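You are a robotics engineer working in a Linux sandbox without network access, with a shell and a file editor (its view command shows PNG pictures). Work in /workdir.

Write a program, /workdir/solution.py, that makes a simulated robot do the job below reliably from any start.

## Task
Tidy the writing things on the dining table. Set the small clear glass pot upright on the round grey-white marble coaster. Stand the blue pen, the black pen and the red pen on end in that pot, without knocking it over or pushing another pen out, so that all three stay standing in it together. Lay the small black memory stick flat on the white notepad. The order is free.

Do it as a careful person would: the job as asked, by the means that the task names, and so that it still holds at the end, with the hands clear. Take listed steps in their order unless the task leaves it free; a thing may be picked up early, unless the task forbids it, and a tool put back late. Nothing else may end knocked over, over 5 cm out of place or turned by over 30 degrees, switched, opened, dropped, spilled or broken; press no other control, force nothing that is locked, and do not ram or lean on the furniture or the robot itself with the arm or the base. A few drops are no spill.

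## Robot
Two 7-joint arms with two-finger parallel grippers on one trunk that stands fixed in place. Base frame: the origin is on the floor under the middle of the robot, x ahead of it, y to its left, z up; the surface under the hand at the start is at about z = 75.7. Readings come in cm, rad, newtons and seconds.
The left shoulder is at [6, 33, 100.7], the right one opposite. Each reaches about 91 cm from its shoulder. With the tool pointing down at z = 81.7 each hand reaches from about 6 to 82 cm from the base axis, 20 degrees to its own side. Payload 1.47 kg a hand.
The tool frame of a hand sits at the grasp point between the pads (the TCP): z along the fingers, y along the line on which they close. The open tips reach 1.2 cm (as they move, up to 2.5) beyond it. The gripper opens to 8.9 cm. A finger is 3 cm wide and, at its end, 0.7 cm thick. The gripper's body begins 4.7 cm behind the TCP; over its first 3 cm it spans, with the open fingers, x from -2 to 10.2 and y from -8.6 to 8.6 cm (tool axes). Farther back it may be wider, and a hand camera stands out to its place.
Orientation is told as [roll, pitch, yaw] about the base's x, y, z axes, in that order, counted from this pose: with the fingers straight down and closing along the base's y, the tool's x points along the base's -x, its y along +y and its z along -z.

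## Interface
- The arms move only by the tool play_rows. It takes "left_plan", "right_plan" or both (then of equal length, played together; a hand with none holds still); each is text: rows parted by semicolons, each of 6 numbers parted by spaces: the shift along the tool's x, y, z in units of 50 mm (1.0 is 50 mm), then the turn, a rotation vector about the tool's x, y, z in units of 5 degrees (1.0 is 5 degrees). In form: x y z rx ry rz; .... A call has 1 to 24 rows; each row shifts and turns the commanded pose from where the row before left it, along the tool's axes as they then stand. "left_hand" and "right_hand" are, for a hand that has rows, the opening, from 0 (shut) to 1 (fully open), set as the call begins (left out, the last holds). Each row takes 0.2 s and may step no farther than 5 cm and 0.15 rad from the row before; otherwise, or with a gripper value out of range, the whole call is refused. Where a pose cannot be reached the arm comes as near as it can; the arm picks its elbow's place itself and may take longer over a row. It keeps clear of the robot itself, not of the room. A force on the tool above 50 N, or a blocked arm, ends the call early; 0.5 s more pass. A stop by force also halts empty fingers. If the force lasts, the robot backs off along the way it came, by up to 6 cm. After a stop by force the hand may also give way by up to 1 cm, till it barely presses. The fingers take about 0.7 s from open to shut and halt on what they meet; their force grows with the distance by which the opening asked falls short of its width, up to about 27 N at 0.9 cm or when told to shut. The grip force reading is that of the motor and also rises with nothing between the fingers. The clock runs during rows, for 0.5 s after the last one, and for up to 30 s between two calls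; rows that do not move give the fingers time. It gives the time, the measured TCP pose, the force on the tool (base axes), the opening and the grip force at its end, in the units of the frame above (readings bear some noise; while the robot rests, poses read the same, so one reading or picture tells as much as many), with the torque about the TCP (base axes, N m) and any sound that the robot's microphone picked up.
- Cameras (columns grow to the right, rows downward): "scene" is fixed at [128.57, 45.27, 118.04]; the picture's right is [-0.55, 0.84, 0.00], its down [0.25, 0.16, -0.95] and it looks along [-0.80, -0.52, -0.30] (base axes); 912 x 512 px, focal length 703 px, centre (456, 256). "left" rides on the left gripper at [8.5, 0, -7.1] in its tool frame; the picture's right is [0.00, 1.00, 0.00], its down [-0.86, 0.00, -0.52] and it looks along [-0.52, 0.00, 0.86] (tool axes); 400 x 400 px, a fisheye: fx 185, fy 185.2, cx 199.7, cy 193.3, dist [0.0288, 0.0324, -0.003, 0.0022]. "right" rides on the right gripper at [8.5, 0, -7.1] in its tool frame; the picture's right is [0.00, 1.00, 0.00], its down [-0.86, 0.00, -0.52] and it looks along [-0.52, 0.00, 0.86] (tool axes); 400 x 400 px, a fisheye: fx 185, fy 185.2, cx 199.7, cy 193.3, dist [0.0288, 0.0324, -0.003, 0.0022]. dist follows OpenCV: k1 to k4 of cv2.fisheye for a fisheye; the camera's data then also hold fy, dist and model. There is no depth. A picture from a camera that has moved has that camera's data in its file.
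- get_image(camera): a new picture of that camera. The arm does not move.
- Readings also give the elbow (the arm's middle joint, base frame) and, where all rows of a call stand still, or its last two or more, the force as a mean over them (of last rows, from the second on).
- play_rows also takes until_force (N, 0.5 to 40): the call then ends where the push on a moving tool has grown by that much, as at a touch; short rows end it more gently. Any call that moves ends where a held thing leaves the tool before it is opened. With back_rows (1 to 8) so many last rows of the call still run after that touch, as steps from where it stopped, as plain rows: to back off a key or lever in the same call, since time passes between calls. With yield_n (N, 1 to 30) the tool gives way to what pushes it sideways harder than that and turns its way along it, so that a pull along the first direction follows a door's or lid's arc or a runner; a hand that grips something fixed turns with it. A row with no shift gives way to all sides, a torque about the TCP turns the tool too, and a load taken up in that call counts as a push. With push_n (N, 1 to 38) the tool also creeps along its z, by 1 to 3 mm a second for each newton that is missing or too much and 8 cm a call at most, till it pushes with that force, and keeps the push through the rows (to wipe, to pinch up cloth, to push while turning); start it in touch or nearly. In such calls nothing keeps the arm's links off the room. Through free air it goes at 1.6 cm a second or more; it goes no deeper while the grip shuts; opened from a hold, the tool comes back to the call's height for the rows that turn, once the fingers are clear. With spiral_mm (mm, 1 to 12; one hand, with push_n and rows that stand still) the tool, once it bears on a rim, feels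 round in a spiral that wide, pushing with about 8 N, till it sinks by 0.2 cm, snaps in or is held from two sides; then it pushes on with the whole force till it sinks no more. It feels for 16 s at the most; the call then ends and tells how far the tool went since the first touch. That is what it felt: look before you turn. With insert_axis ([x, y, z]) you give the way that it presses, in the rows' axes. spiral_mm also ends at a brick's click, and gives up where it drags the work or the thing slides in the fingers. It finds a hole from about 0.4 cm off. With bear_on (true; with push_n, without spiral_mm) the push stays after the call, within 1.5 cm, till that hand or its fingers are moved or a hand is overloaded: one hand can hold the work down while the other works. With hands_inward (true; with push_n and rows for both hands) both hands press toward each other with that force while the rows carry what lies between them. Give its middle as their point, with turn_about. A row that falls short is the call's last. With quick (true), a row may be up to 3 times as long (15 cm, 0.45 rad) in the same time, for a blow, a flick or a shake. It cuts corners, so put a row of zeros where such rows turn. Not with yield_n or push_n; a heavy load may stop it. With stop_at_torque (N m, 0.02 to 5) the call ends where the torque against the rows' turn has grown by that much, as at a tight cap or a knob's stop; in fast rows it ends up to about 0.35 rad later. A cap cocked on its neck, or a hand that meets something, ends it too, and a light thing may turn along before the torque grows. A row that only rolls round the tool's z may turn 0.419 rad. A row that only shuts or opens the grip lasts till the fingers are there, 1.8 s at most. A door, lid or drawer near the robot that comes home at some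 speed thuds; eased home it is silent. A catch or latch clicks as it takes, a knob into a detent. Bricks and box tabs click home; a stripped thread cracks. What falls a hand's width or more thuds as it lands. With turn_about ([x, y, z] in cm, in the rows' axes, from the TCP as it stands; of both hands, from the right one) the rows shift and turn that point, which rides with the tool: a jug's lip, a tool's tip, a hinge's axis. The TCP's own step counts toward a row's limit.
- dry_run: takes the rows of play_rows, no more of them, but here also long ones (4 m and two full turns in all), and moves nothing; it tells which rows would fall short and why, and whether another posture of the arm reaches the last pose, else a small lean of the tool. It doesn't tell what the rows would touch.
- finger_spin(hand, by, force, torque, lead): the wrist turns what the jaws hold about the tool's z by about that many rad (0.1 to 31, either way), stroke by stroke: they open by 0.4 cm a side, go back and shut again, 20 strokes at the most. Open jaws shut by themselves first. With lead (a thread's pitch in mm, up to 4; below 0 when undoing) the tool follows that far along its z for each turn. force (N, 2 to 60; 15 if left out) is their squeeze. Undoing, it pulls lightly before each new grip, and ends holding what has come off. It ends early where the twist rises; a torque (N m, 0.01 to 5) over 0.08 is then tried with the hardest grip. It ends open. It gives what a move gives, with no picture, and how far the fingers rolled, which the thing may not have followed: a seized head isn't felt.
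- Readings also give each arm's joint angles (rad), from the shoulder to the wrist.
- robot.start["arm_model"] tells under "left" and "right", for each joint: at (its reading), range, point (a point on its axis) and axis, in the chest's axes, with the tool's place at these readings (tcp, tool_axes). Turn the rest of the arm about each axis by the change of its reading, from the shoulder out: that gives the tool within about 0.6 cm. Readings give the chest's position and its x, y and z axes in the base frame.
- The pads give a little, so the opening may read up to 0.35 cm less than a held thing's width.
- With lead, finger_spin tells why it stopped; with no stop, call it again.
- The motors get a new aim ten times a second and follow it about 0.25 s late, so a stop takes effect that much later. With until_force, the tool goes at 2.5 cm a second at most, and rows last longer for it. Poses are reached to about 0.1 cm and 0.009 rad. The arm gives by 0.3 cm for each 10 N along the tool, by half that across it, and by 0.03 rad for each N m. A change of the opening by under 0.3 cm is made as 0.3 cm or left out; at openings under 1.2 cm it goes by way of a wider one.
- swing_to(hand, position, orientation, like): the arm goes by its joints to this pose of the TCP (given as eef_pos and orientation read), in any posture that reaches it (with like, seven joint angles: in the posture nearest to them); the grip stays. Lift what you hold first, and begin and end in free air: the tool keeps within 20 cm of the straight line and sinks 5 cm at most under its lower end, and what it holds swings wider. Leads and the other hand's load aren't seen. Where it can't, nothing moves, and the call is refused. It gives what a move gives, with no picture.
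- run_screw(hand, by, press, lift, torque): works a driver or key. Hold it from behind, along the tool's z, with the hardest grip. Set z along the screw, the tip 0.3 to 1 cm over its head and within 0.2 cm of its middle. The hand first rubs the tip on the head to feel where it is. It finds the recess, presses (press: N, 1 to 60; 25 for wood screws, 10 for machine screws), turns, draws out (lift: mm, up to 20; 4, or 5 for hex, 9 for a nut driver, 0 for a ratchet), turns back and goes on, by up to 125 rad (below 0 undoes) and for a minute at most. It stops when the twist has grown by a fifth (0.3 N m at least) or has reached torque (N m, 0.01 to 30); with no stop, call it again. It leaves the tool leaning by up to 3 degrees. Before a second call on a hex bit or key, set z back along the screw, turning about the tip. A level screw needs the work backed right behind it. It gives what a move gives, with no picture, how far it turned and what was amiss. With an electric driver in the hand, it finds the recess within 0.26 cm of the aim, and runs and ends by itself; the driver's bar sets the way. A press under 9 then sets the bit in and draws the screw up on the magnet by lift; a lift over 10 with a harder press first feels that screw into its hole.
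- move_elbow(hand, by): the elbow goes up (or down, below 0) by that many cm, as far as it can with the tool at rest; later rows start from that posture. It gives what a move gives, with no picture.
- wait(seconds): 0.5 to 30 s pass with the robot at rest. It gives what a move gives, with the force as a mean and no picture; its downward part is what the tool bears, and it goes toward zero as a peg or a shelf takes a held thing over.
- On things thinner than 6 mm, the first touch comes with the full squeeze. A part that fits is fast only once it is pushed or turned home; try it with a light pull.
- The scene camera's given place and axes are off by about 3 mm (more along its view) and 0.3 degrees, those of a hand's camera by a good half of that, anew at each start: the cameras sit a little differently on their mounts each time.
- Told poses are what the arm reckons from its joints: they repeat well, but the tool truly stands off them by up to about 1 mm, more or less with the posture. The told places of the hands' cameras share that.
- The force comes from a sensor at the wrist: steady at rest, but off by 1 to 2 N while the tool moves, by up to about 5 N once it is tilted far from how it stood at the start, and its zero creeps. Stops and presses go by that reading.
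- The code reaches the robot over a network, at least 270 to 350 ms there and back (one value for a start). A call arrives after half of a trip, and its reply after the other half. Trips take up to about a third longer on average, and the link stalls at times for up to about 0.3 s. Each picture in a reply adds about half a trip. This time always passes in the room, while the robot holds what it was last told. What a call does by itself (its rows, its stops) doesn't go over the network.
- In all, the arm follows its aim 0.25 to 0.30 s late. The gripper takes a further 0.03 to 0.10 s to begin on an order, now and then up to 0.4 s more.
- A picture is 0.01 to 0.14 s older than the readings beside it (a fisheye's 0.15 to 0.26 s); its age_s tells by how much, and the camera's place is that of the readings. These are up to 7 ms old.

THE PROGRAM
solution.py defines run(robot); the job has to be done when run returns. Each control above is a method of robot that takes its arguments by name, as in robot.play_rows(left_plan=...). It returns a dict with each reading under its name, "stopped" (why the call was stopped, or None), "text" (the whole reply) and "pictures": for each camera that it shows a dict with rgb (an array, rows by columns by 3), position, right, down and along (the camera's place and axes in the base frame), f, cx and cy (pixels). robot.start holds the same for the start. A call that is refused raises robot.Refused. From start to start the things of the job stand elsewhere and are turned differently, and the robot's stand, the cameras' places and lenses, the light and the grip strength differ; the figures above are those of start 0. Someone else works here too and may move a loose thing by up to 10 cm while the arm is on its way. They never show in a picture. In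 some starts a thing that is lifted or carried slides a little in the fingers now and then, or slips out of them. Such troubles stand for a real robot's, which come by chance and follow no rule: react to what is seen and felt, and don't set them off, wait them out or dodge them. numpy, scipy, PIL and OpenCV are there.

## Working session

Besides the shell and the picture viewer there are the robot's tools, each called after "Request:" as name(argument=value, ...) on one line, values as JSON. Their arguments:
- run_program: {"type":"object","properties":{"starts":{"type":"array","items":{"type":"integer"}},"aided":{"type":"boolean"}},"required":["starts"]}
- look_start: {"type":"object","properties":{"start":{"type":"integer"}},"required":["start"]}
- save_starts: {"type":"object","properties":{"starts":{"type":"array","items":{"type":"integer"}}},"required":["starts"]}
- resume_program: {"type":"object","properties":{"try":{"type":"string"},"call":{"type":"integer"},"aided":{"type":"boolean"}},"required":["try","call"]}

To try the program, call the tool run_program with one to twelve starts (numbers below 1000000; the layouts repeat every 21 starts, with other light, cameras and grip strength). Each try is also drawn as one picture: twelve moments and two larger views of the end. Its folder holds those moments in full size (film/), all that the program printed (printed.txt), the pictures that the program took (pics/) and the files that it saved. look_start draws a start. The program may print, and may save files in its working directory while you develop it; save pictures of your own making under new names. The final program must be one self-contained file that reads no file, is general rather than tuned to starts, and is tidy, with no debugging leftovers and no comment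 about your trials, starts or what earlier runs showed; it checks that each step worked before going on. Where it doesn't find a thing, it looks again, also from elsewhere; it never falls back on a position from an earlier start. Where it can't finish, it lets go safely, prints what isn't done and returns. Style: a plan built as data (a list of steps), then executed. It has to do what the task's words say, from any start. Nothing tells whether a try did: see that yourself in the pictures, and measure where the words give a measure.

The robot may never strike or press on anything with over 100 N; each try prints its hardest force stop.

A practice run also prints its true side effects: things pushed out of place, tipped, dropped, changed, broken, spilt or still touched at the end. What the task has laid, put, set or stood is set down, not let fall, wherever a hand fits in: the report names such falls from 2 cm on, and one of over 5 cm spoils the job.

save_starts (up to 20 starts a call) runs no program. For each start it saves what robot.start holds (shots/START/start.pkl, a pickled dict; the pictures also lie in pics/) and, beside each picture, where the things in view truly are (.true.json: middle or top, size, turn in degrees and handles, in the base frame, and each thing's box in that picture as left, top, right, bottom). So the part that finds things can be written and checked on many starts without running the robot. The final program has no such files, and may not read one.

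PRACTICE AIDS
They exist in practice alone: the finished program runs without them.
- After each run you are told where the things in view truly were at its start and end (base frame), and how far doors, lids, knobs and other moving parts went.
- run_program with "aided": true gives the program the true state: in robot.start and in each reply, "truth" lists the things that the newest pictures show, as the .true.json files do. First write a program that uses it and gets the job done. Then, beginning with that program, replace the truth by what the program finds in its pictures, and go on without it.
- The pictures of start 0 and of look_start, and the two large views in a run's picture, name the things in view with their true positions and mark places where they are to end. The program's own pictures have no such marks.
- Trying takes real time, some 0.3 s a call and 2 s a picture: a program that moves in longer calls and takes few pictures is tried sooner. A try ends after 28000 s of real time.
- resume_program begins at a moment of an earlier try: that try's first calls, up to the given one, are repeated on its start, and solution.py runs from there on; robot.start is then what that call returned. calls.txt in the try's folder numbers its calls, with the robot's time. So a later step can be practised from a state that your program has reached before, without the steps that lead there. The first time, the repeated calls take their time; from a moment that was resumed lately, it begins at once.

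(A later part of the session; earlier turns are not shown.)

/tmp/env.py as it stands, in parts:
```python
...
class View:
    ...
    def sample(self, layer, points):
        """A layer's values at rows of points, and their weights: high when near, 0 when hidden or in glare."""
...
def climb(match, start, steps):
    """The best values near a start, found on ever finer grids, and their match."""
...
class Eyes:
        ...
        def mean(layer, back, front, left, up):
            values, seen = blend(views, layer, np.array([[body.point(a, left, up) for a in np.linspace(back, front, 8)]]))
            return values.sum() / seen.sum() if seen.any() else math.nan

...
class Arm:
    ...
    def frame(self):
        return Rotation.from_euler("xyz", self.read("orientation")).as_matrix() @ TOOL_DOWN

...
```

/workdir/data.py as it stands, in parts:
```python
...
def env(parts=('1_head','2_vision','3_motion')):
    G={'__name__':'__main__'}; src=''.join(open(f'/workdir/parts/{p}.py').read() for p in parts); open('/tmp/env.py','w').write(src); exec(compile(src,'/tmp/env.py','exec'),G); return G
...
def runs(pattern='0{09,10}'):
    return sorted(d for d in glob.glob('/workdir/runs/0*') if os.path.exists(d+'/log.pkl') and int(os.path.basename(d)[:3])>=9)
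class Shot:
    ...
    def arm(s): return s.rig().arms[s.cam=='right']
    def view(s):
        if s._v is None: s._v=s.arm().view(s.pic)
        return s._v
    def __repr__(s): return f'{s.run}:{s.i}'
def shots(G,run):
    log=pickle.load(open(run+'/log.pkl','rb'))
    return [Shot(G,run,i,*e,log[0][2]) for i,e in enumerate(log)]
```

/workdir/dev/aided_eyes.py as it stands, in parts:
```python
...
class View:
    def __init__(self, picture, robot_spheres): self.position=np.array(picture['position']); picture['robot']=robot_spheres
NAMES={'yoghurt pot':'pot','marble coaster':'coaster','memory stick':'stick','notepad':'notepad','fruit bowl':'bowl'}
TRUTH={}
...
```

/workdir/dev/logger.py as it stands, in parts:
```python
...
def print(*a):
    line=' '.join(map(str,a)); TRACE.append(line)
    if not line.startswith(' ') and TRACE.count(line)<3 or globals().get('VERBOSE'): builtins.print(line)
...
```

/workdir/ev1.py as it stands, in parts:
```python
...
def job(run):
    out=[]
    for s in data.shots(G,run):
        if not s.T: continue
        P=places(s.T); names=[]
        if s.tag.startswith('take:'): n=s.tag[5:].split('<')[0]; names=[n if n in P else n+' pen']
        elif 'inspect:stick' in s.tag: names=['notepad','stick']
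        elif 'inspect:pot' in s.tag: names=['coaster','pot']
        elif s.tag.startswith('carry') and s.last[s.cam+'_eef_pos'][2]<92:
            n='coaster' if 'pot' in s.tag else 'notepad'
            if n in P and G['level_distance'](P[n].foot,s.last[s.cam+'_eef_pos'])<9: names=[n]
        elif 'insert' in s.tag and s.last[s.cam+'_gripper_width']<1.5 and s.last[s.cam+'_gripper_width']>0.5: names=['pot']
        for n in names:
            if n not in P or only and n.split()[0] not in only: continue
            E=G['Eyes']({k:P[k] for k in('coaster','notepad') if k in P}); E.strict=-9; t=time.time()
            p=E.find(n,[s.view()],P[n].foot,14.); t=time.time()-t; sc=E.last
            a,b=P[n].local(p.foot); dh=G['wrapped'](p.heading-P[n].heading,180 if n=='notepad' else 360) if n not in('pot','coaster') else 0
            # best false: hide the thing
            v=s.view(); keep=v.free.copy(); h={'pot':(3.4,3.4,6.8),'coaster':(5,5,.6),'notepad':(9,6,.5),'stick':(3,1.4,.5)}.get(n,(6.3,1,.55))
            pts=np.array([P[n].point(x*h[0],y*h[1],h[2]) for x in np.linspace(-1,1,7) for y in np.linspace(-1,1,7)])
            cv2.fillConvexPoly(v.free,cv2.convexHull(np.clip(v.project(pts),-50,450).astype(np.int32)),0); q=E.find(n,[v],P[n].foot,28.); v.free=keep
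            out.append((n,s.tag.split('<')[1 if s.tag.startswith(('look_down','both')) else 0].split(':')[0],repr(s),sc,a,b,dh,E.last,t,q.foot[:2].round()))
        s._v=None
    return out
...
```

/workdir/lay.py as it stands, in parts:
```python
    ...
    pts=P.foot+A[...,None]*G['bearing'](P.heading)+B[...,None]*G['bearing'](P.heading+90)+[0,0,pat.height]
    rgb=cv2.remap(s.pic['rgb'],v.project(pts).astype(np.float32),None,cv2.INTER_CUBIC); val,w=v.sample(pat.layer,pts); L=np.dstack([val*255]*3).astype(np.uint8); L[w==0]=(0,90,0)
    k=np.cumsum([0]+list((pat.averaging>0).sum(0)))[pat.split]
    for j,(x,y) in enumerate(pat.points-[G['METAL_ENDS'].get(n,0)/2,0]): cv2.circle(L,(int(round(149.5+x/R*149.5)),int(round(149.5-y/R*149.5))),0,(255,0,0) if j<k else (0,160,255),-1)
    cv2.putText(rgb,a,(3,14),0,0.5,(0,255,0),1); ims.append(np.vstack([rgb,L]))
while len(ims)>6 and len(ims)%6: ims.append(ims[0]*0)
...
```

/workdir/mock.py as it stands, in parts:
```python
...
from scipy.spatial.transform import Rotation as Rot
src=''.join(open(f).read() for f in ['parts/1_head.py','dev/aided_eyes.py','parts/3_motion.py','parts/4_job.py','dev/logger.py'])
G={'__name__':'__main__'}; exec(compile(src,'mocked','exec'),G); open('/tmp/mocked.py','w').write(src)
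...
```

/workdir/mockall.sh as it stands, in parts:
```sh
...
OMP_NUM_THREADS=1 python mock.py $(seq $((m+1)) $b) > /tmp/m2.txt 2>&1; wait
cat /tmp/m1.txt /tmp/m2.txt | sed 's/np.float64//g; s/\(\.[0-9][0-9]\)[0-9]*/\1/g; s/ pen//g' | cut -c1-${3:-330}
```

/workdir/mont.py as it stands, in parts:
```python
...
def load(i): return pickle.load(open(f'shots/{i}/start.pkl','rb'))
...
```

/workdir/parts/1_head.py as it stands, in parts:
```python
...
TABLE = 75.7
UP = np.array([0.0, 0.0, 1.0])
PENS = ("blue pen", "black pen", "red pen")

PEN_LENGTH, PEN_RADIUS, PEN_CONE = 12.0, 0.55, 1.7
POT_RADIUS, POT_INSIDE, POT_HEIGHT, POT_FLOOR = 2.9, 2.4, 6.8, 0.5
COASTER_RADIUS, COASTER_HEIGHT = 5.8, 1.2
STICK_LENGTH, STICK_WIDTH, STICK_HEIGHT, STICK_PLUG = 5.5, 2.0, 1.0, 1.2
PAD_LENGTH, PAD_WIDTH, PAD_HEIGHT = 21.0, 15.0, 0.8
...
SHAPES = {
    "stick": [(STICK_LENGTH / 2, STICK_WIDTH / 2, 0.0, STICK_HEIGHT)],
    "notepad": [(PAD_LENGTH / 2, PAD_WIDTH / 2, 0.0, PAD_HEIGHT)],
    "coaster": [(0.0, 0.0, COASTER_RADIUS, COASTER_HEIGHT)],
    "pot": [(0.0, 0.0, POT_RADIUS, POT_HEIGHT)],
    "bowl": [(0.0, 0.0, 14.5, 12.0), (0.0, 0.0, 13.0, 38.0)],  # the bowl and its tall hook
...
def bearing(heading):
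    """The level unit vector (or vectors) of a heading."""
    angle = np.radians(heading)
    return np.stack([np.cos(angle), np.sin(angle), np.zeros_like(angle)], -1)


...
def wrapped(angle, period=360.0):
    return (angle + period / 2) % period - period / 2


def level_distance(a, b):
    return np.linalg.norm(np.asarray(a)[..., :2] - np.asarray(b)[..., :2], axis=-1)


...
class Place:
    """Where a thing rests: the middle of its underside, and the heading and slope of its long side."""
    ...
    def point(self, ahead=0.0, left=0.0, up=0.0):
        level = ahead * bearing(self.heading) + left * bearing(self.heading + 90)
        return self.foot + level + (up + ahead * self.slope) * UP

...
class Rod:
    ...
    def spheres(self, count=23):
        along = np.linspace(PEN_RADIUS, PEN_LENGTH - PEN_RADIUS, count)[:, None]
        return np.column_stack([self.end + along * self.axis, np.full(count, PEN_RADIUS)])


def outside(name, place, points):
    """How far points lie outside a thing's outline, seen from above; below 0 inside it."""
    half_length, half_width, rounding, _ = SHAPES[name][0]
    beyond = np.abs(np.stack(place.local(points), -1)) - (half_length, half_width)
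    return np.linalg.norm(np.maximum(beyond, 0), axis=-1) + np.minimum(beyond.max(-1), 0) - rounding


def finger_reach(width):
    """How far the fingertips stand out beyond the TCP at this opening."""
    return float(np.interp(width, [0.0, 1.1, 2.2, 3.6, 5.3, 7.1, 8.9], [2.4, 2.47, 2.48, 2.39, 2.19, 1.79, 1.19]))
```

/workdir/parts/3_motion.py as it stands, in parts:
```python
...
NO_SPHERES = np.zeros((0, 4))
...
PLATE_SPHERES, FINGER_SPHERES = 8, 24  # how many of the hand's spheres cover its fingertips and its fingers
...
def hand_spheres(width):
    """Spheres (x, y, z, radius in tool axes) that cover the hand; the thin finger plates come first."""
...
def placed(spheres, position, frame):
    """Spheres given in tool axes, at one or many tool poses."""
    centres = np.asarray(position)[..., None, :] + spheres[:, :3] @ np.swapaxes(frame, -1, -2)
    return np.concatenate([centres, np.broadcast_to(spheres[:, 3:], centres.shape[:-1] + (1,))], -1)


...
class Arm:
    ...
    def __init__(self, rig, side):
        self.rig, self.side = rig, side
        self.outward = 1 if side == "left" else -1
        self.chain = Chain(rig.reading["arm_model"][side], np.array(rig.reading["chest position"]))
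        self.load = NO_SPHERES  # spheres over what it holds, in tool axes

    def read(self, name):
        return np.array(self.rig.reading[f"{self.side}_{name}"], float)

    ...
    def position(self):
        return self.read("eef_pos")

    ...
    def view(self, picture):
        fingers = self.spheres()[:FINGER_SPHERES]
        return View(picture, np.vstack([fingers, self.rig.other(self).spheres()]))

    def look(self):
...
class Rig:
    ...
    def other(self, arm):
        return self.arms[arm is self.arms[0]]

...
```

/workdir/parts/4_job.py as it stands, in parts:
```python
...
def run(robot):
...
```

View /workdir/v/l.jpg

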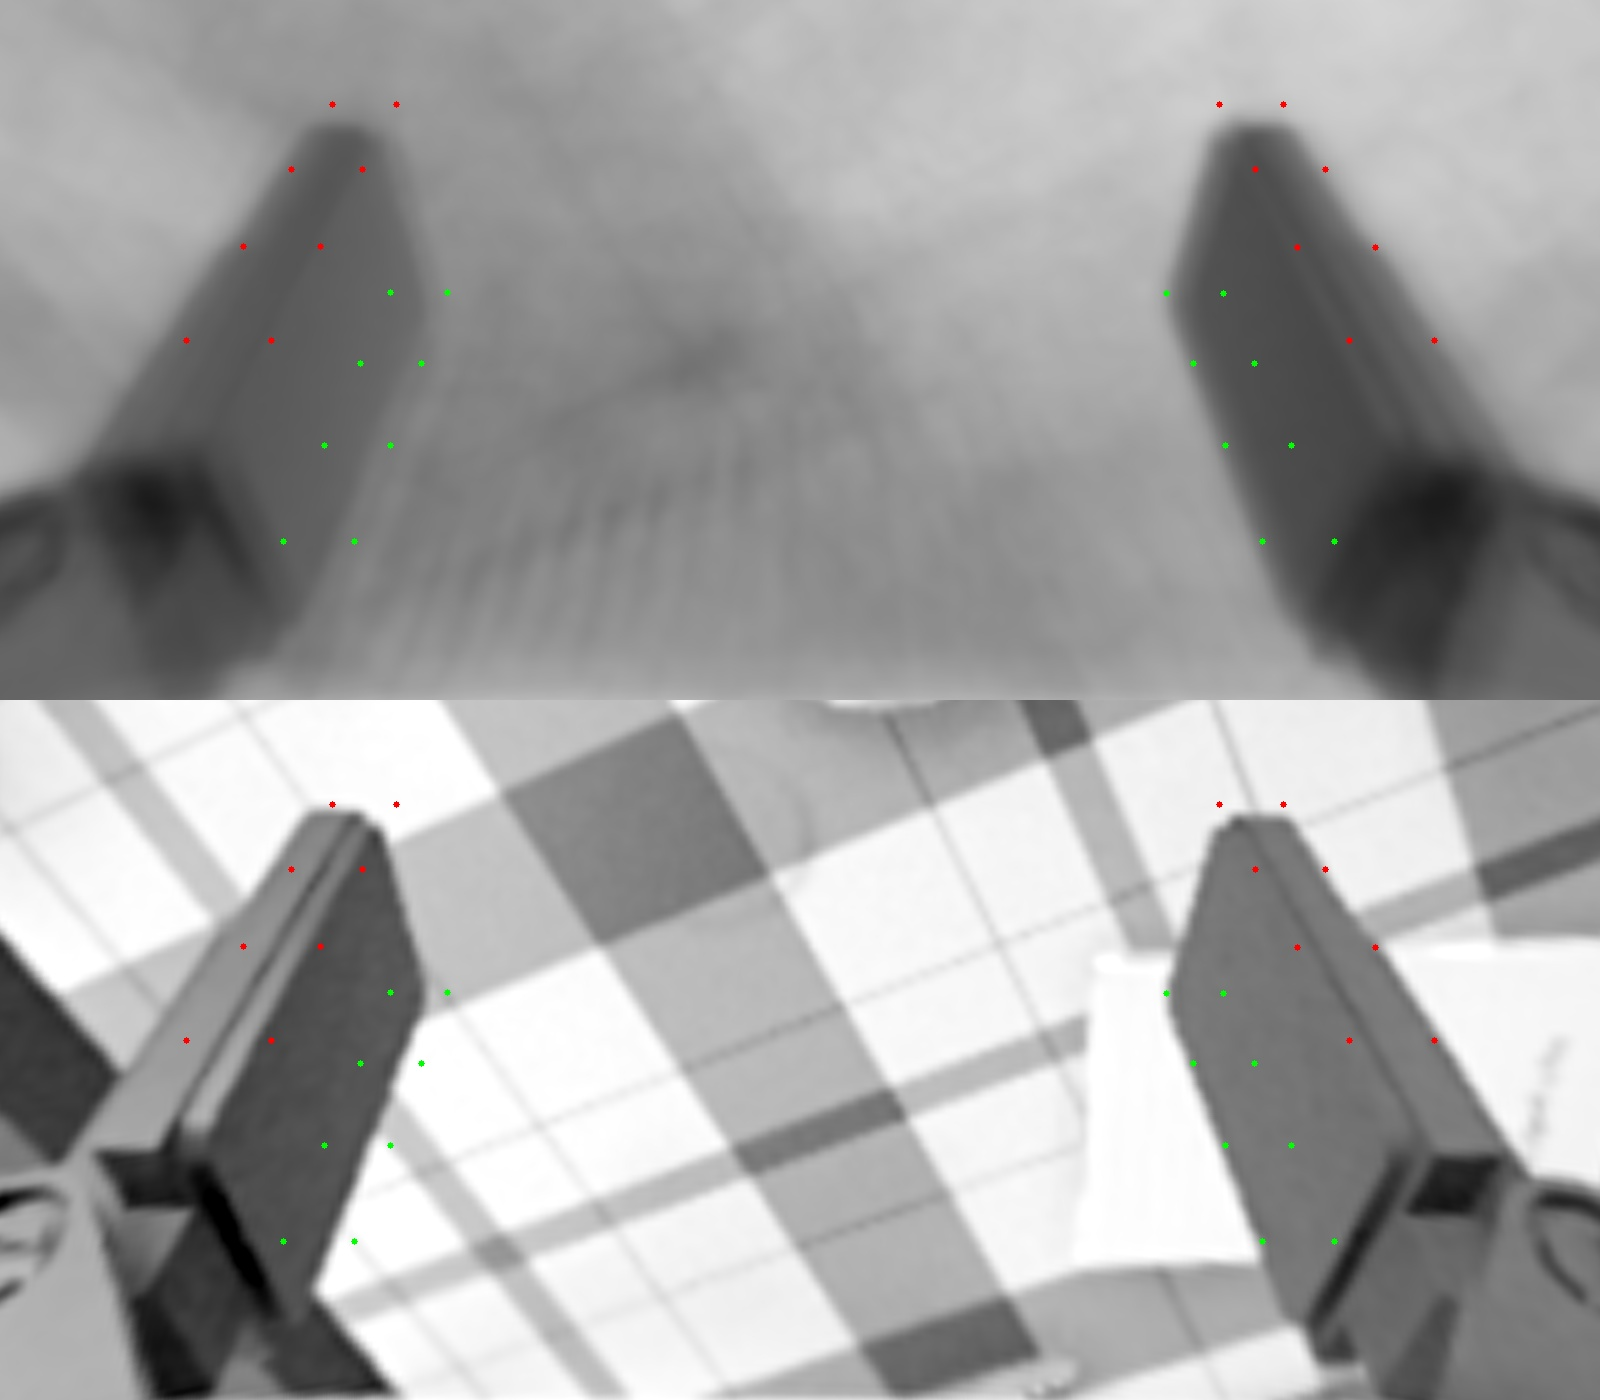

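```bash
cd /workdir && cat > t4.py <<'E'
import data, numpy as np, cv2, pickle
from multiprocessing import Pool
cv2.setNumThreads(1)
G=data.env(); B=G['bearing']; climb=G['climb']
def outline(t):
    # silhouette of one open finger, grown by t
    c=np.array([(1.4+t,5.25+t,-1.8),(1.4+t,5.25+t,1.1+t),(1.4+t,4.55-t,1.1+t),(-1.4-t,4.55-t,1.1+t),(-1.4-t,4.55-t,-1.8)])
    p=np.vstack([np.linspace(a,b,10) for a,b in zip(c,c[1:])]); return np.vstack([p,p*[1,-1,1]])
def job(run):
    S=data.shots(G,run); out=[]
    for cam in('left','right'):
        V=[(s.view(),s.arm()) for s in S[:6] if s.cam==cam]
        def m(offs,V=V):
            tot=0
            for v,a in V:
                i,o=(v.sample('light',a.position+(outline(t)-offs[:,None])@a.frame.T)[0] for t in(-0.07,0.07)); tot=tot+np.clip(o-i,-1,1).mean(1)
            return tot/len(V)
        off,sc=climb(m,(0,0,0),(0.15,0.15,0.15)); each=np.array([climb(lambda o:m(o,[x]),(0,0,0),(0.15,0.15,0.15))[0] for x in V])
        v,a=V[0]; told=(v.position-a.position)@a.frame; errs=[]
        for s in S:
            if s.cam==cam and 'pot' in s.T and (s.tag.startswith('take:pot') or 'inspect:pot' in s.tag):
                t=s.T['pot']; c=np.array([*t['centre'][:2],t['foot_top_z'][0]+6.7]); v=s.view(); ring=2.72*B(np.arange(0,360,4.))
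                e,q=climb(lambda o:v.sample('line',c+o[:,None]+ring)[0].mean(1)-0.3*v.sample('light',c+o[:,None]+ring)[0].mean(1),(0,0,0),(0.15,0.15,0.3)); errs.append((e@s.arm().frame,(c-v.position)@s.arm().frame))
        out.append((run[-11:],cam,told,off,sc,each.std(0),errs))
    return out
R=sum(Pool(2).map(job,data.runs()),[]); pickle.dump(R,open('/tmp/cal.pkl','wb'))
np.set_printoptions(precision=2,suppress=True,floatmode='fixed',sign=' ')
for r in R[:16]: print(r[0],r[1][0],'told',r[2],'off',r[3],round(r[4],2),'sd',r[5],'ring err',np.mean([e[0] for e in r[6]],0) if r[6] else None,len(r[6]))
off=np.array([r[3] for r in R]); print('mean off',off.mean(0),'sd',off.std(0),'told sd',np.std([r[2] for r in R],0),np.mean([r[2] for r in R],0))
def across(e,s): s=s/np.linalg.norm(s); return e-s*(e@s)
for k in (0,0.5,1):
    E=np.array([across(e+k*(r[3]-off.mean(0)),s) for r in R for e,s in r[6]]); print(k,'across mean',E.mean(0),'sd',E.std(0),'max',np.linalg.norm(E,axis=1).max().round(2))
print('along',np.percentile([e@s/np.linalg.norm(s) for r in R for e,s in r[6]],[10,50,90]))
E
OMP_NUM_THREADS=1 python t4.py
```

```text
009_start10 l told [ 8.67 -0.03 -7.05] off [-0.20 -0.22 -0.04] 0.73 sd [ 0.03  0.02  0.02] ring err [ 0.27  0.15 -0.38] 6
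009_start10 r told [ 8.52 -0.04 -7.15] off [-0.17 -0.02  0.00] 0.31 sd [ 0.26  0.12  0.19] ring err [ 0.37 -0.15 -0.40] 2
009_start11 l told [ 8.67 -0.03 -7.07] off [-0.17  0.07 -0.17] 0.63 sd [ 0.07  0.02  0.08] ring err [ 0.33 -0.06 -0.28] 7
009_start11 r told [ 8.47 -0.04 -7.16] off [-0.08  0.07  0.15] 0.44 sd [ 0.18  0.11  0.23] ring err None 0
009_start12 l told [ 8.69 -0.02 -7.04] off [-0.13  0.00 -0.07] 0.72 sd [ 0.04  0.03  0.02] ring err [ 0.29 -0.02 -0.41] 6
009_start12 r told [ 8.51 -0.03 -7.18] off [-0.22 -0.07  0.39] 0.35 sd [ 0.16  0.26  0.19] ring err [ 0.27  0.05 -0.69] 1
009_start13 l told [ 8.66 -0.04 -7.07] off [ 0.09  0.10 -0.39] 0.61 sd [ 0.00  0.03  0.04] ring err [ 0.06 -0.04 -0.00] 4
009_start13 r told [ 8.50 -0.03 -7.19] off [-0.04  0.02  0.22] 0.54 sd [ 0.22  0.08  0.21] ring err [ 0.14  0.02 -0.64] 3
009_start14 l told [ 8.65 -0.02 -7.06] off [-0.02  0.04 -0.07] 0.64 sd [ 0.00  0.02  0.01] ring err [ 0.17 -0.07 -0.35] 5
009_start14 r told [ 8.48 -0.05 -7.18] off [-0.13  0.32  0.26] 0.3 sd [ 0.18  0.25  0.24] ring err [ 0.13 -0.52 -0.42] 2
009_start18 l told [ 8.67 -0.03 -7.04] off [-0.04  0.04 -0.32] 0.62 sd [ 0.05  0.02  0.03] ring err [ 0.20  0.03 -0.11] 5
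009_start18 r told [ 8.48 -0.03 -7.18] off [ 0.02 -0.28  0.02] 0.53 sd [ 0.12  0.07  0.18] ring err [ 0.10  0.24 -0.48] 3
/009_start5 l told [ 8.68 -0.05 -7.04] off [-0.28  0.22 -0.07] 0.63 sd [ 0.02  0.05  0.03] ring err [ 0.45 -0.21 -0.37] 5
/009_start5 r told [ 8.49 -0.03 -7.17] off [ 0.11  0.10  0.10] 0.43 sd [ 0.26  0.11  0.28] ring err [ 0.09 -0.06 -0.42] 2
/009_start6 l told [ 8.70 -0.02 -7.04] off [ 0.02 -0.20 -0.10] 0.66 sd [ 0.03  0.03  0.01] ring err [ 0.11  0.20 -0.31] 6
/009_start6 r told [ 8.50 -0.03 -7.18] off [-0.10  0.15  0.32] 0.43 sd [ 0.03  0.08  0.08] ring err [ 0.08 -0.11 -0.69] 1
mean off [-0.06  0.06 -0.01] sd [ 0.16  0.13  0.20] told sd [ 0.09  0.02  0.06] [ 8.58 -0.04 -7.11]
0 across mean [ 0.05 -0.05  0.02] sd [ 0.13  0.14  0.06] max 0.55
0.5 across mean [ 0.04 -0.05  0.01] sd [ 0.09  0.09  0.04] max 0.42
1 across mean [ 0.03 -0.05  0.01] sd [ 0.08  0.07  0.03] max 0.46
along [-0.62 -0.39 -0.13]
```

```bash
cd /workdir && cat > parts/2_vision.py <<'E'


# ---------------------------------------------------------------- seeing

TABLE_MIDDLE, TABLE_HALF = np.array([56.0, 8.0, TABLE]), np.array([32.0, 48.0])  # a part that is surely cloth
HAND_BODY_ROW = 304  # from this row down a hand's camera sees the hand itself
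RIM_RADIUS, RIM_HEIGHT = 2.79, 6.7  # the rim of the glass shows as a thin dark ring


def ramp(values, zero, one):
    return np.clip((values - zero) / (one - zero), 0, 1)


def colour_layers(logs):
    """From log colours, with the cloth's white at 0: how much each pixel looks like each kind of thing."""
    logs = cv2.GaussianBlur(logs, (0, 0), 0.6)
    light, red, blue = logs.mean(-1), logs[..., 0] - logs[..., 1], logs[..., 2] - logs[..., 1]
    thin = cv2.morphologyEx(logs[..., 0], cv2.MORPH_BLACKHAT, cv2.getStructuringElement(cv2.MORPH_ELLIPSE, (7, 7)))
    grey = ramp(np.abs(red), 0.22, 0.06) * ramp(blue, -0.12, -0.02) * ramp(light, -1.3, -0.9)
    scarlet = ramp(red - 2.5 * blue, 0.45, 0.85) * ramp(red, 0.45, 0.75)  # the cloth's reds are bluer than the pen
    return {
        "light": light,
        "blue": ramp(blue - red, 0.15, 0.6),
        "red": (0.8 * scarlet + 0.2 * ramp(red, 0.1, 0.5)) * ramp(blue, -0.3, -0.15),
        "black": ramp(light, -0.35, -1.3) * ramp(np.abs(red), 0.32, 0.12) * ramp(blue, -0.2, -0.08),
        "wood": ramp(blue, -0.25, -0.45) * ramp(red, 0.15, 0.3),
        "grey": grey,
        "tinted": 1 - grey,
        "line": ramp(thin, 0.03, 0.4),
        "edge": np.sqrt(ramp(np.hypot(*np.gradient(cv2.GaussianBlur(light, (0, 0), 0.8))), 0.015, 0.15)),
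    }


class View:
    """One picture of a hand's camera, freed of brightness and colour cast, and what the robot hides in it."""

    def __init__(self, picture):
        self.position = np.array(picture["position"], float)
        self.axes = np.array([picture[name] for name in ("right", "down", "along")], float)
        self.focal = np.array([picture["f"], picture["fy"]])
        self.centre = np.array([picture["cx"], picture["cy"]]) - 0.5
        self.lens = np.array([*picture["dist"][::-1], 1.0])
        pixels = np.indices(picture["rgb"].shape[1::-1]).T
        offsets = (pixels - self.centre) / self.focal
        radii, angles = np.linalg.norm(offsets, axis=-1, keepdims=True) + 1e-6, np.linspace(0, 1.4, 100)
        angle = np.interp(radii, angles * np.polyval(self.lens, angles ** 2), angles)
        self.rays = np.concatenate([np.sin(angle) * offsets / radii, np.cos(angle)], -1) @ self.axes
        in_picture = (radii[..., 0] < 1.19) & (pixels[..., 1] < HAND_BODY_ROW)
        self.free = 999 * in_picture.astype(np.float32)  # how far each pixel sees before it meets the robot

        to_table = (TABLE - self.position[2]) / np.minimum(self.rays[..., 2:], -1e-3)
        spots = self.position + to_table * self.rays - TABLE_MIDDLE
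        cloth = in_picture & (np.abs(spots[..., :2]) < TABLE_HALF).all(-1)
        logs = np.log(picture["rgb"].astype(np.float32) + 12)
        colours = logs[cloth if cloth.sum() > 2000 else in_picture]
        white = np.median(colours[colours.sum(1) >= np.percentile(colours.sum(1), 65)], axis=0)
        self.layers = colour_layers(logs - white)

    def hide(self, spheres):
        for sight, radius in zip(spheres[:, :3] - self.position, spheres[:, 3] + 0.2):
            along = self.rays @ sight
            covered = (along > 0) & (sight @ sight - along ** 2 < radius ** 2)
            self.free[covered] = np.minimum(self.free[covered], along[covered])

    def project(self, points):
        local = (points - self.position) @ self.axes.T
        aside = np.linalg.norm(local[..., :2], axis=-1, keepdims=True) + 1e-6
        angle = np.minimum(np.arctan2(aside, local[..., 2:]), 1.5)
        return self.centre + self.focal * local[..., :2] / aside * angle * np.polyval(self.lens, angle ** 2)

    def sample(self, layer, points):
        """A layer's values at rows of points, and their weights: high when near, 0 when hidden or in glare."""
        pixels = self.project(points).astype(np.float32)
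        distance = np.linalg.norm(points - self.position, axis=-1)
        in_sight = (cv2.remap(self.free, pixels, None, cv2.INTER_NEAREST) > distance) & (distance < 90)
        glancing = (points[..., 2] < TABLE + 2.5) & (self.position[2] - points[..., 2] < 0.42 * distance)
        weights = (in_sight & ~glancing) * (20 / distance) ** 6
        return cv2.remap(self.layers[layer], pixels, None, cv2.INTER_LINEAR), weights


def blend(views, layer, points):
    """A layer's values at rows of points as the views show them together, and which points are seen at all."""
    values, weights = np.swapaxes([view.sample(layer, points) for view in views], 0, 1)
    return (values * weights).sum(0) / (weights.sum(0) + 1e-12), weights.any(0)


def strips(back, front, sides, count=None):
    """Points from back to front along a thing, at these distances to both sides of its middle line."""
    along = np.linspace(back, front, count or 2 + int((front - back) / 0.4))
    return np.array([(a, sign * side) for a in along for side in sides for sign in (-1, 1)])


def rings(radii, count):
    return np.vstack([radius * bearing(np.linspace(0, 360, count, endpoint=False))[:, :2] for radius in radii])


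@dataclass
class Pattern:
    """How a thing looks from above: parts, each with a layer, a weight for or against, and its points."""
    height: float
    cell: float  # how finely places are searched
    headings: range
    least: float  # the lowest match that counts as the thing
    parts: list

    def match(self, views, middles, axes):
        """The match at each of several poses. What is hidden counts a little against the thing."""
        total = 0.0
        for layer, weight, points in self.parts:
            values, seen = blend(views, layer, middles[:, None] + points @ axes)
            total += weight * np.average(np.where(seen, values, 0.5 * (weight < 0)), 1, np.where(seen, 1, 0.15))
        return total

    def scan(self, plans, heading):
        """The match at each cell, given a plan of the table for each layer."""
        total = 0.0
        for layer, weight, points in self.parts:
            cells = np.rint(points @ bearing(np.array([heading, heading + 90.0]))[:, :2] / self.cell).astype(int)
            kernel = np.zeros([2 * np.abs(cells).max() + 1] * 2, np.float32)
            np.add.at(kernel, tuple((cells + len(kernel) // 2).T), weight / len(cells))
            total += cv2.filter2D(plans[layer], -1, kernel)
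        return total


def pen_pattern(colour):
    """A coloured barrel with a metal clip on its back third and a metal cone in front."""
    return Pattern(PEN_RADIUS, 0.3, range(0, 360, 6), 0.42, [
        (colour, 0.75, strips(-1.6, 3.85, (0.1, 0.26, 0.42))),
        (colour, 0.25, np.vstack([strips(-5.6, -2.0, [0.42]), strips(-5.85, -5.7, (0.1, 0.3))])),
        (colour, -1.0, strips(-6.0, 4.0, (0.7, 0.9, 1.15), 18)),
        (colour, -0.25, strips(4.15, 5.0, (0.1, 0.3), 6)),
        (colour, -0.15, strips(-7.0, -6.15, (0.1, 0.3), 6)),
        ("grey", 0.1, np.vstack([strips(-5.3, -2.5, [0.08]), strips(4.2, 5.2, [0.08])])),
        ("edge", 0.3, np.vstack([strips(-5.9, 3.9, [0.55]), strips(-5.9, -4.2, [0.55]), strips(4.4, 5.8, [0.2])])),
        ("edge", -0.15, np.vstack([strips(-8.0, -6.6, [0.55]), strips(5.2, 8.0, [0.6])]))])


PATTERNS = {
    "bowl": Pattern(6.0, 1.5, range(1), 0.45, [
        ("wood", 1.0, rings((3, 6, 9, 11), 24)),
        ("wood", -0.8, rings((17, 19), 36))]),
    "notepad": Pattern(0.7, 0.6, range(0, 180, 6), 0.2, [
        ("tinted", -2.0, strips(-10.1, 10.1, np.linspace(0.4, 7.1, 9), 24)),
        ("edge", 0.6, np.vstack([strips(-10.5, 10.5, [7.5], 24), strips(-10.5, 10.5, np.arange(0.5, 7.5), 2)])),
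        ("edge", -0.6, np.vstack([strips(-9.5, 9.5, [6.5], 24), strips(-9.5, 9.5, np.arange(0.5, 6.5), 2)])),
        ("tinted", 0.3, np.vstack([strips(-10.5, 10.5, [8.2], 24), strips(-11.2, 11.2, np.arange(0.5, 7.5), 2)]))]),
    "coaster": Pattern(1.1, 0.25, range(1), 0.25, [
        ("tinted", -0.7, rings((1.5, 3, 4, 4.7, 5.1, 5.5), 40)),
        ("edge", 0.8, rings([COASTER_RADIUS], 90)),
        ("edge", -0.3, rings((5.0, 6.9), 45)),
        ("tinted", 0.2, rings((6.2, 6.6), 45))]),
    "pot": Pattern(RIM_HEIGHT, 0.15, range(1), 0.22, [
        ("line", 1.0, rings([RIM_RADIUS], 96)),
        ("line", -0.8, rings((RIM_RADIUS - 0.45, RIM_RADIUS + 0.45), 60))]),
    "stick": Pattern(0.6, 0.25, range(0, 360, 12), 0.5, [
        ("black", 1.0, np.vstack([strips(-2.55, 1.25, (0.55, 0.8)), strips(-2.5, 1.2, (0.1, 0.3), 2)])),
        ("black", -0.8, strips(-2.75, 1.45, (1.3, 1.6, 1.9))),
        ("black", -0.3, strips(-3.7, -3.05, (0.2, 0.6), 3)),
        ("black", -0.3, np.vstack([strips(3.05, 3.7, (0.2, 0.6), 3), strips(1.8, 2.6, [0.95])])),
        ("grey", 0.1, strips(1.8, 2.5, (0.1, 0.35))),
        ("edge", 0.2, np.vstack([strips(-2.6, 1.3, [1.0]), strips(-2.75, 1.45, (0.2, 0.5, 0.8), 2)])),
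        ("edge", 0.2, np.vstack([strips(2.0, 2.7, [0.62]), strips(2.75, 2.75, (0.15, 0.45), 1)]))]),
    **{pen: pen_pattern(pen.split()[0]) for pen in PENS},
}


def lattice(steps, reach):
    """All combinations of up to `reach` steps either way along each axis."""
    counts = np.indices([2 * reach + 1] * len(steps)).reshape(len(steps), -1).T - reach
    return np.unique(counts * np.array(steps), axis=0)


def climb(match, start, steps):
    """The best values near a start, found on ever finer grids, and their match."""
    grid, best = lattice(steps, 2), np.array(start, float)
    for scale in (1, 0.6, 0.3, 0.15):
        matches = match(best + scale * grid)
        best = best + scale * grid[matches.argmax()]
    return best, matches.max()


class Mount:
    """Learns how far a camera sits off its told place, from where the fingers' outlines lie in its pictures."""

    def __init__(self):
        self.errors = lattice([0.1] * 3, 6)
        self.fits = -0.3 * (self.errors ** 2).sum(1)

    def correct(self, view, position, frame, width):
        def light_along_outline(grown):
            x, z = 1.4 + grown, finger_reach(width) - 0.09 + grown
            inner, outer = width / 2 + 0.11 - grown, width / 2 + 0.81 + grown
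            corners = [(x, outer, z - 2.9), (x, outer, z), (x, inner, z), (-x, inner, z), (-x, inner, z - 2.9)]
            outline = np.vstack([np.linspace(a, b, 8) for a, b in zip(corners, corners[1:])])
            outline = np.vstack([outline, outline * [1, -1, 1]])
            return view.sample("light", position + (outline - self.errors[:, None]) @ frame.T)[0]

        if width > 2:
            self.fits += np.clip(light_along_outline(0.07) - light_along_outline(-0.07), -1, 1).mean(1)
        view.position += frame @ self.errors[self.fits.argmax()]


class Eyes:
    """Finds things in views. It shares the job's table of places, to know what a thing may rest on."""

    def __init__(self, places):
        self.places = places

    def ground(self, name, points):
        """The height of what would bear a thing at these points."""
        heights = np.full(points.shape[:-1], TABLE)
        for support in ("notepad", "coaster"):
            if support in self.places and name in ("pot", "stick", *PENS):
                heights[outside(support, self.places[support], points) < 0] = TABLE + SHAPES[support][0][3]
        return heights

    def settle(self, name, poses):
        """The feet and slopes of a thing that rests at these poses (x, y, heading); a pen may lie aslant."""
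        feet = poses * [1, 1, 0]
        spots = np.linspace(-5.5, 5.5, 12) if name in PENS else np.zeros(1)
        slopes = np.array(sorted(np.linspace(-0.2, 0.2, 21), key=abs))
        ground = self.ground(name, feet[:, None] + spots[:, None] * bearing(poses[:, 2:]))
        heights = (ground[:, None] - np.outer(slopes, spots)).max(-1)
        return feet + heights.min(1)[:, None] * UP, slopes[heights.argmin(1)]

    def guesses(self, name, views, near, reach):
        """The few likeliest poses (x, y, heading) of a thing within reach of a point."""
        pattern, plans = PATTERNS[name], {}
        size = reach + max(np.linalg.norm(points, axis=1).max() for _, _, points in pattern.parts)
        steps, headings = np.arange(-size, size, pattern.cell), np.array(pattern.headings)
        cells = np.stack(np.meshgrid(near[0] + steps, near[1] + steps, 0.0, indexing="ij"), -1)[:, :, 0]
        cells[..., 2] = self.ground(name, cells) + pattern.height
        for layer in {part[0] for part in pattern.parts}:
            values, seen = blend(views, layer, cells)
            plans[layer] = np.where(seen, values, 0.2).astype(np.float32)
        matches = np.array([pattern.scan(plans, heading) for heading in headings])
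        matches[:, level_distance(cells, near) > reach] = -9
        for _ in range(4):
            turn, row, column = np.unravel_index(matches.argmax(), matches.shape)
            yield *cells[row, column, :2], headings[turn]
            alike = np.abs(wrapped(headings - headings[turn])) < 40
            matches[alike[:, None, None] & (level_distance(cells, cells[row, column]) < 2)] = -9

    def find(self, name, views, near, reach):
        """Where a thing rests within reach of a point, or None."""
        def match(poses):
            feet, slopes = self.settle(name, poses)
            axes = np.stack([bearing(poses[:, 2]) + slopes[:, None] * UP, bearing(poses[:, 2] + 90)], 1)
            return pattern.match(views, feet + pattern.height * UP, axes)

        pattern = PATTERNS[name]
        steps = (0.7 * pattern.cell, 0.7 * pattern.cell, pattern.headings.step // 3)
        pose, best = max((climb(match, guess, steps) for guess in self.guesses(name, views, near, reach)),
                         key=lambda result: result[1])
        (foot,), (slope,) = self.settle(name, pose[None])
        return Place(foot, pose[2], slope) if best > pattern.least else None

    def note(self, names, views):
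        """Look for things all over the table and note where they are."""
        for name in names:
            seen = self.find(name, views, TABLE_MIDDLE, 70.0 if name == "bowl" else 56.0)
            if seen:
                self.places[name] = seen
E
python - <<'E'
p='parts/3_motion.py'; s=open(p).read()
s=s.replace("""        fingers = self.spheres()[:FINGER_SPHERES]
        return View(picture, np.vstack([fingers, self.rig.other(self).spheres()]))
""","""        view = View(picture)
        self.mount.correct(view, self.position, self.frame, self.width)
        view.hide(np.vstack([self.spheres()[:FINGER_SPHERES], self.rig.other(self).spheres()]))
        return view
""").replace("""        self.load = NO_SPHERES  #""","""        self.mount = Mount()
        self.load = NO_SPHERES  #""")
s=s.replace("view.hide(np.vstack([self.spheres()[:FINGER_SPHERES], self.rig.other(self).spheres()]))","""fingers = placed(hand_spheres(self.width)[:FINGER_SPHERES], self.position, self.frame)
        view.hide(np.vstack([fingers, self.rig.other(self).spheres()]))""")
open(p,'w').write(s)
p='parts/1_head.py'; s=open(p).read()
s=s.replace("12.0, 0.55, 1.7","12.0, 0.55, 2.0").replace("STICK_LENGTH, STICK_WIDTH, STICK_HEIGHT, STICK_PLUG = 5.5, 2.0, 1.0, 1.2","STICK_LENGTH, STICK_WIDTH, STICK_HEIGHT = 5.5, 2.0, 1.0")
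open(p,'w').write(s)
p='dev/aided_eyes.py'; s=open(p).read()
s=s.replace("""    def __init__(self, picture, robot_spheres): self.position=np.array(picture['position']); picture['robot']=robot_spheres
""","""    def __init__(self, picture): self.position=np.array(picture['position'])
    def hide(self, s): pass
class Mount:
    def correct(self,*a): pass
""")
open(p,'w').write(s)
p='data.py'; s=open(p).read()
s=s.replace("""        if s._v is None: s._v=s.arm().view(s.pic)
        return s._v""","""        if s._v is None:
            s._v=s.G['View'](s.pic); s._v.position=s.cal[0].copy(); s._v.free=cv2.imdecode(s.cal[1],-1).astype(np.float32)/20
        return s._v""")
s=s.replace("""    return [Shot(G,run,i,*e,log[0][2]) for i,e in enumerate(log)]""","""    for e in log:
        for p in e[2]['pictures'].values():
            if p['rgb'].ndim<3: p['rgb']=cv2.imdecode(p['rgb'],-1)
    S=[Shot(G,run,i,*e,log[0][2]) for i,e in enumerate(log)]
    if not os.path.exists(run+'/cal.pkl'):
        rig=S[0].rig(); cal=[]
        for s in S:
            rig.reading=s.last; v=rig.arms[s.cam=='right'].view(s.pic); cal.append((v.position,cv2.imencode('.png',(v.free*20).astype(np.uint16))[1]))
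        pickle.dump(cal,open(run+'/cal.pkl','wb'))
    for s,c in zip(S,pickle.load(open(run+'/cal.pkl','rb'))): s.cal=c
    return S
def spy(G):
    \"\"\"Records the best match of each search, and lets every search succeed.\"\"\"
    real=G['climb']; G['BEST']=[]
    def climb(*a):
        r=real(*a); G['BEST'].append(r[1]); return r
    G['climb']=climb; G['LEAST']={n:p.least for n,p in G['PATTERNS'].items()}
    for p in G['PATTERNS'].values(): p.least=-9
def best(G):
    b=max(G['BEST']); G['BEST'].clear(); return b
def places(G,T): return {n:G['Place'](np.array([*t['centre'][:2],t['foot_top_z'][0]]),float(t['yaw'])+(90 if n=='notepad' else 0)) for n,t in T.items()}""")
open(p,'w').write(s)
p='ev1.py'; s=open(p).read()
s=s.replace("G=data.env();","G=data.env(); data.spy(G);").replace(" E.strict=-9;","").replace("sc=E.last","sc=data.best(G)").replace("E.last,t","data.best(G),t").replace("P[n].foot,28.)","P[n].foot,20.)")
open(p,'w').write(s)
p='lay.py'; s=open(p).read()
a=s.index("    k=np.cumsum"); b=s.index("    cv2.putText")
s=s[:a]+s[b:]
s=s.replace("val,w=v.sample(pat.layer,pts); L=np.dstack([val*255]*3)","val,w=v.sample(pat.parts[0][0],pts); L=np.dstack([val*255,val*255,v.sample('edge',pts)[0]*255])")
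open(p,'w').write(s)
E
export OMP_NUM_THREADS=1; time timeout 570 python ev1.py red,stick,coaster,notepad,pot 2>&1 | sed 's/np.float64//g; s/_start/s/g'
```

```text
('coaster', 'carry') 43 score [0.32 0.35 0.42] false [0.38 0.44 0.47] |a| [ 0.1  11.27 13.01] mean a 0.6 |b| [0.19 5.77 9.31] dh [0. 0.] flips 0 t 0.08
     low [('009s13:20', (0.32)), ('009s5:19', (0.34)), ('009s14:17', (0.34))] false [('010s17:18', (0.47)), ('010s29:20', (0.47))] off ['010s29:20', '010s15:19', '009s11:20']
('coaster', 'inspect') 86 score [0.3  0.37 0.47] false [0.38 0.44 0.53] |a| [ 0.06  0.19 12.34] mean a 0.19 |b| [ 0.08  0.21 10.85] dh [0. 0.] flips 0 t 0.08
     low [('010s21:52', (0.3)), ('010s21:42', (0.31)), ('010s32:52', (0.31))] false [('009s12:21', (0.53)), ('010s20:25', (0.48))] off ['010s21:52', '009s14:54', '010s29:66']
('notepad', 'carry') 20 score [0.29 0.31 0.42] false [0.28 0.4  0.42] |a| [0.06 0.16 0.21] mean a -0.0 |b| [0.04 0.16 0.21] dh [0.3 0.7] flips 0 t 0.3
     low [('009s18:13', (0.29)), ('009s5:10', (0.29)), ('009s14:10', (0.31))] false [('009s12:10', (0.42)), ('009s10:10', (0.4))] off ['009s14:10', '009s7:10', '010s25:10']
('notepad', 'inspect') 39 score [0.48 0.54 0.67] false [0.49 0.52 0.53] |a| [0.07 0.16 0.27] mean a 0.02 |b| [0.08 0.14 0.21] dh [0.3 0.9] flips 0 t 0.3
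     low [('009s18:15', (0.48)), ('009s5:12', (0.49)), ('009s14:12', (0.52))] false [('010s25:12', (0.53)), ('009s7:12', (0.53))] off ['009s14:12', '009s14:55', '010s15:54']
('pot', 'insert') 117 score [0.03 0.09 0.43] false [0.17 0.2  0.27] |a| [ 0.26  9.46 13.86] mean a 0.13 |b| [ 0.22 10.13 13.1 ] dh [0. 0.] flips 0 t 0.07
     low [('010s15:29', (0.03)), ('010s29:30', (0.04)), ('009s14:40', (0.06))] false [('009s18:61', (0.27)), ('010s22:41', (0.26))] off ['009s18:39', '010s17:48', '010s32:48']
('pot', 'inspect') 86 score [0.63 0.69 0.83] false [0.16 0.22 0.27] |a| [0.05 0.11 0.18] mean a -0.0 |b| [0.04 0.12 0.24] dh [0. 0.] flips 0 t 0.05
     low [('010s21:52', (0.63)), ('009s5:51', (0.64)), ('010s23:55', (0.65))] false [('010s22:43', (0.27)), ('010s22:23', (0.26))] off ['009s14:44', '009s14:54', '010s25:42']
('pot', 'take') 66 score [0.46 0.64 0.86] false [0.16 0.23 0.37] |a| [0.06 0.13 0.17] mean a 0.01 |b| [0.06 0.13 0.17] dh [0. 0.] flips 0 t 0.08
     low [('010s32:13', (0.46)), ('010s16:13', (0.46)), ('010s16:15', (0.57))] false [('010s17:15', (0.37)), ('009s6:15', (0.27))] off ['009s13:15', '009s10:14', '010s23:16']
('red pen', 'take') 66 score [0.81 0.85 0.97] false [0.46 0.54 0.6 ] |a| [0.09 0.17 0.21] mean a -0.06 |b| [0.05 0.13 0.15] dh [0.4 1.6] flips 0 t 0.71
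     low [('009s7:37', (0.81)), ('009s7:38', (0.82)), ('009s18:34', (0.84))] false [('010s29:58', (0.6)), ('010s29:59', (0.58))] off ['009s18:34', '009s18:36', '010s17:33']
('stick', 'inspect') 39 score [1.29 1.31 1.34] false [0.58 0.71 0.92] |a| [0.07 0.16 0.25] mean a 0.06 |b| [0.06 0.15 0.2 ] dh [0.6 2.2] flips 0 t 0.29
     low [('010s16:12', (1.29)), ('010s16:55', (1.29)), ('009s7:12', (1.3))] false [('010s16:55', (0.92)), ('010s30:61', (0.8))] off ['009s18:64', '010s25:12', '010s16:55']
('stick', 'take') 68 score [1.09 1.25 1.34] false [0.47 0.69 0.85] |a| [0.1  0.22 0.25] mean a 0.07 |b| [0.07 0.12 0.22] dh [0.5 2.4] flips 0 t 0.32
     low [('010s29:7', (1.09)), ('010s17:8', (1.19)), ('010s30:8', (1.21))] false [('010s22:8', (0.85)), ('010s22:7', (0.77))] off ['009s13:8', '009s18:11', '010s16:7']
real	3m10.724s
user	5m58.596s
sys	0m0.861s
```

```bash
cd /workdir && python lay.py coaster@010s29:20 coaster@010s15:19 coaster@009s11:20 coaster@010s21:52 coaster@009s14:54 coaster@010s29:66 coaster@009s12:21 coaster@009s13:3 coaster@010s17:18 notepad@009s18:13 notepad@009s5:12 coaster@010s21:3
```

```text
(no output)
```

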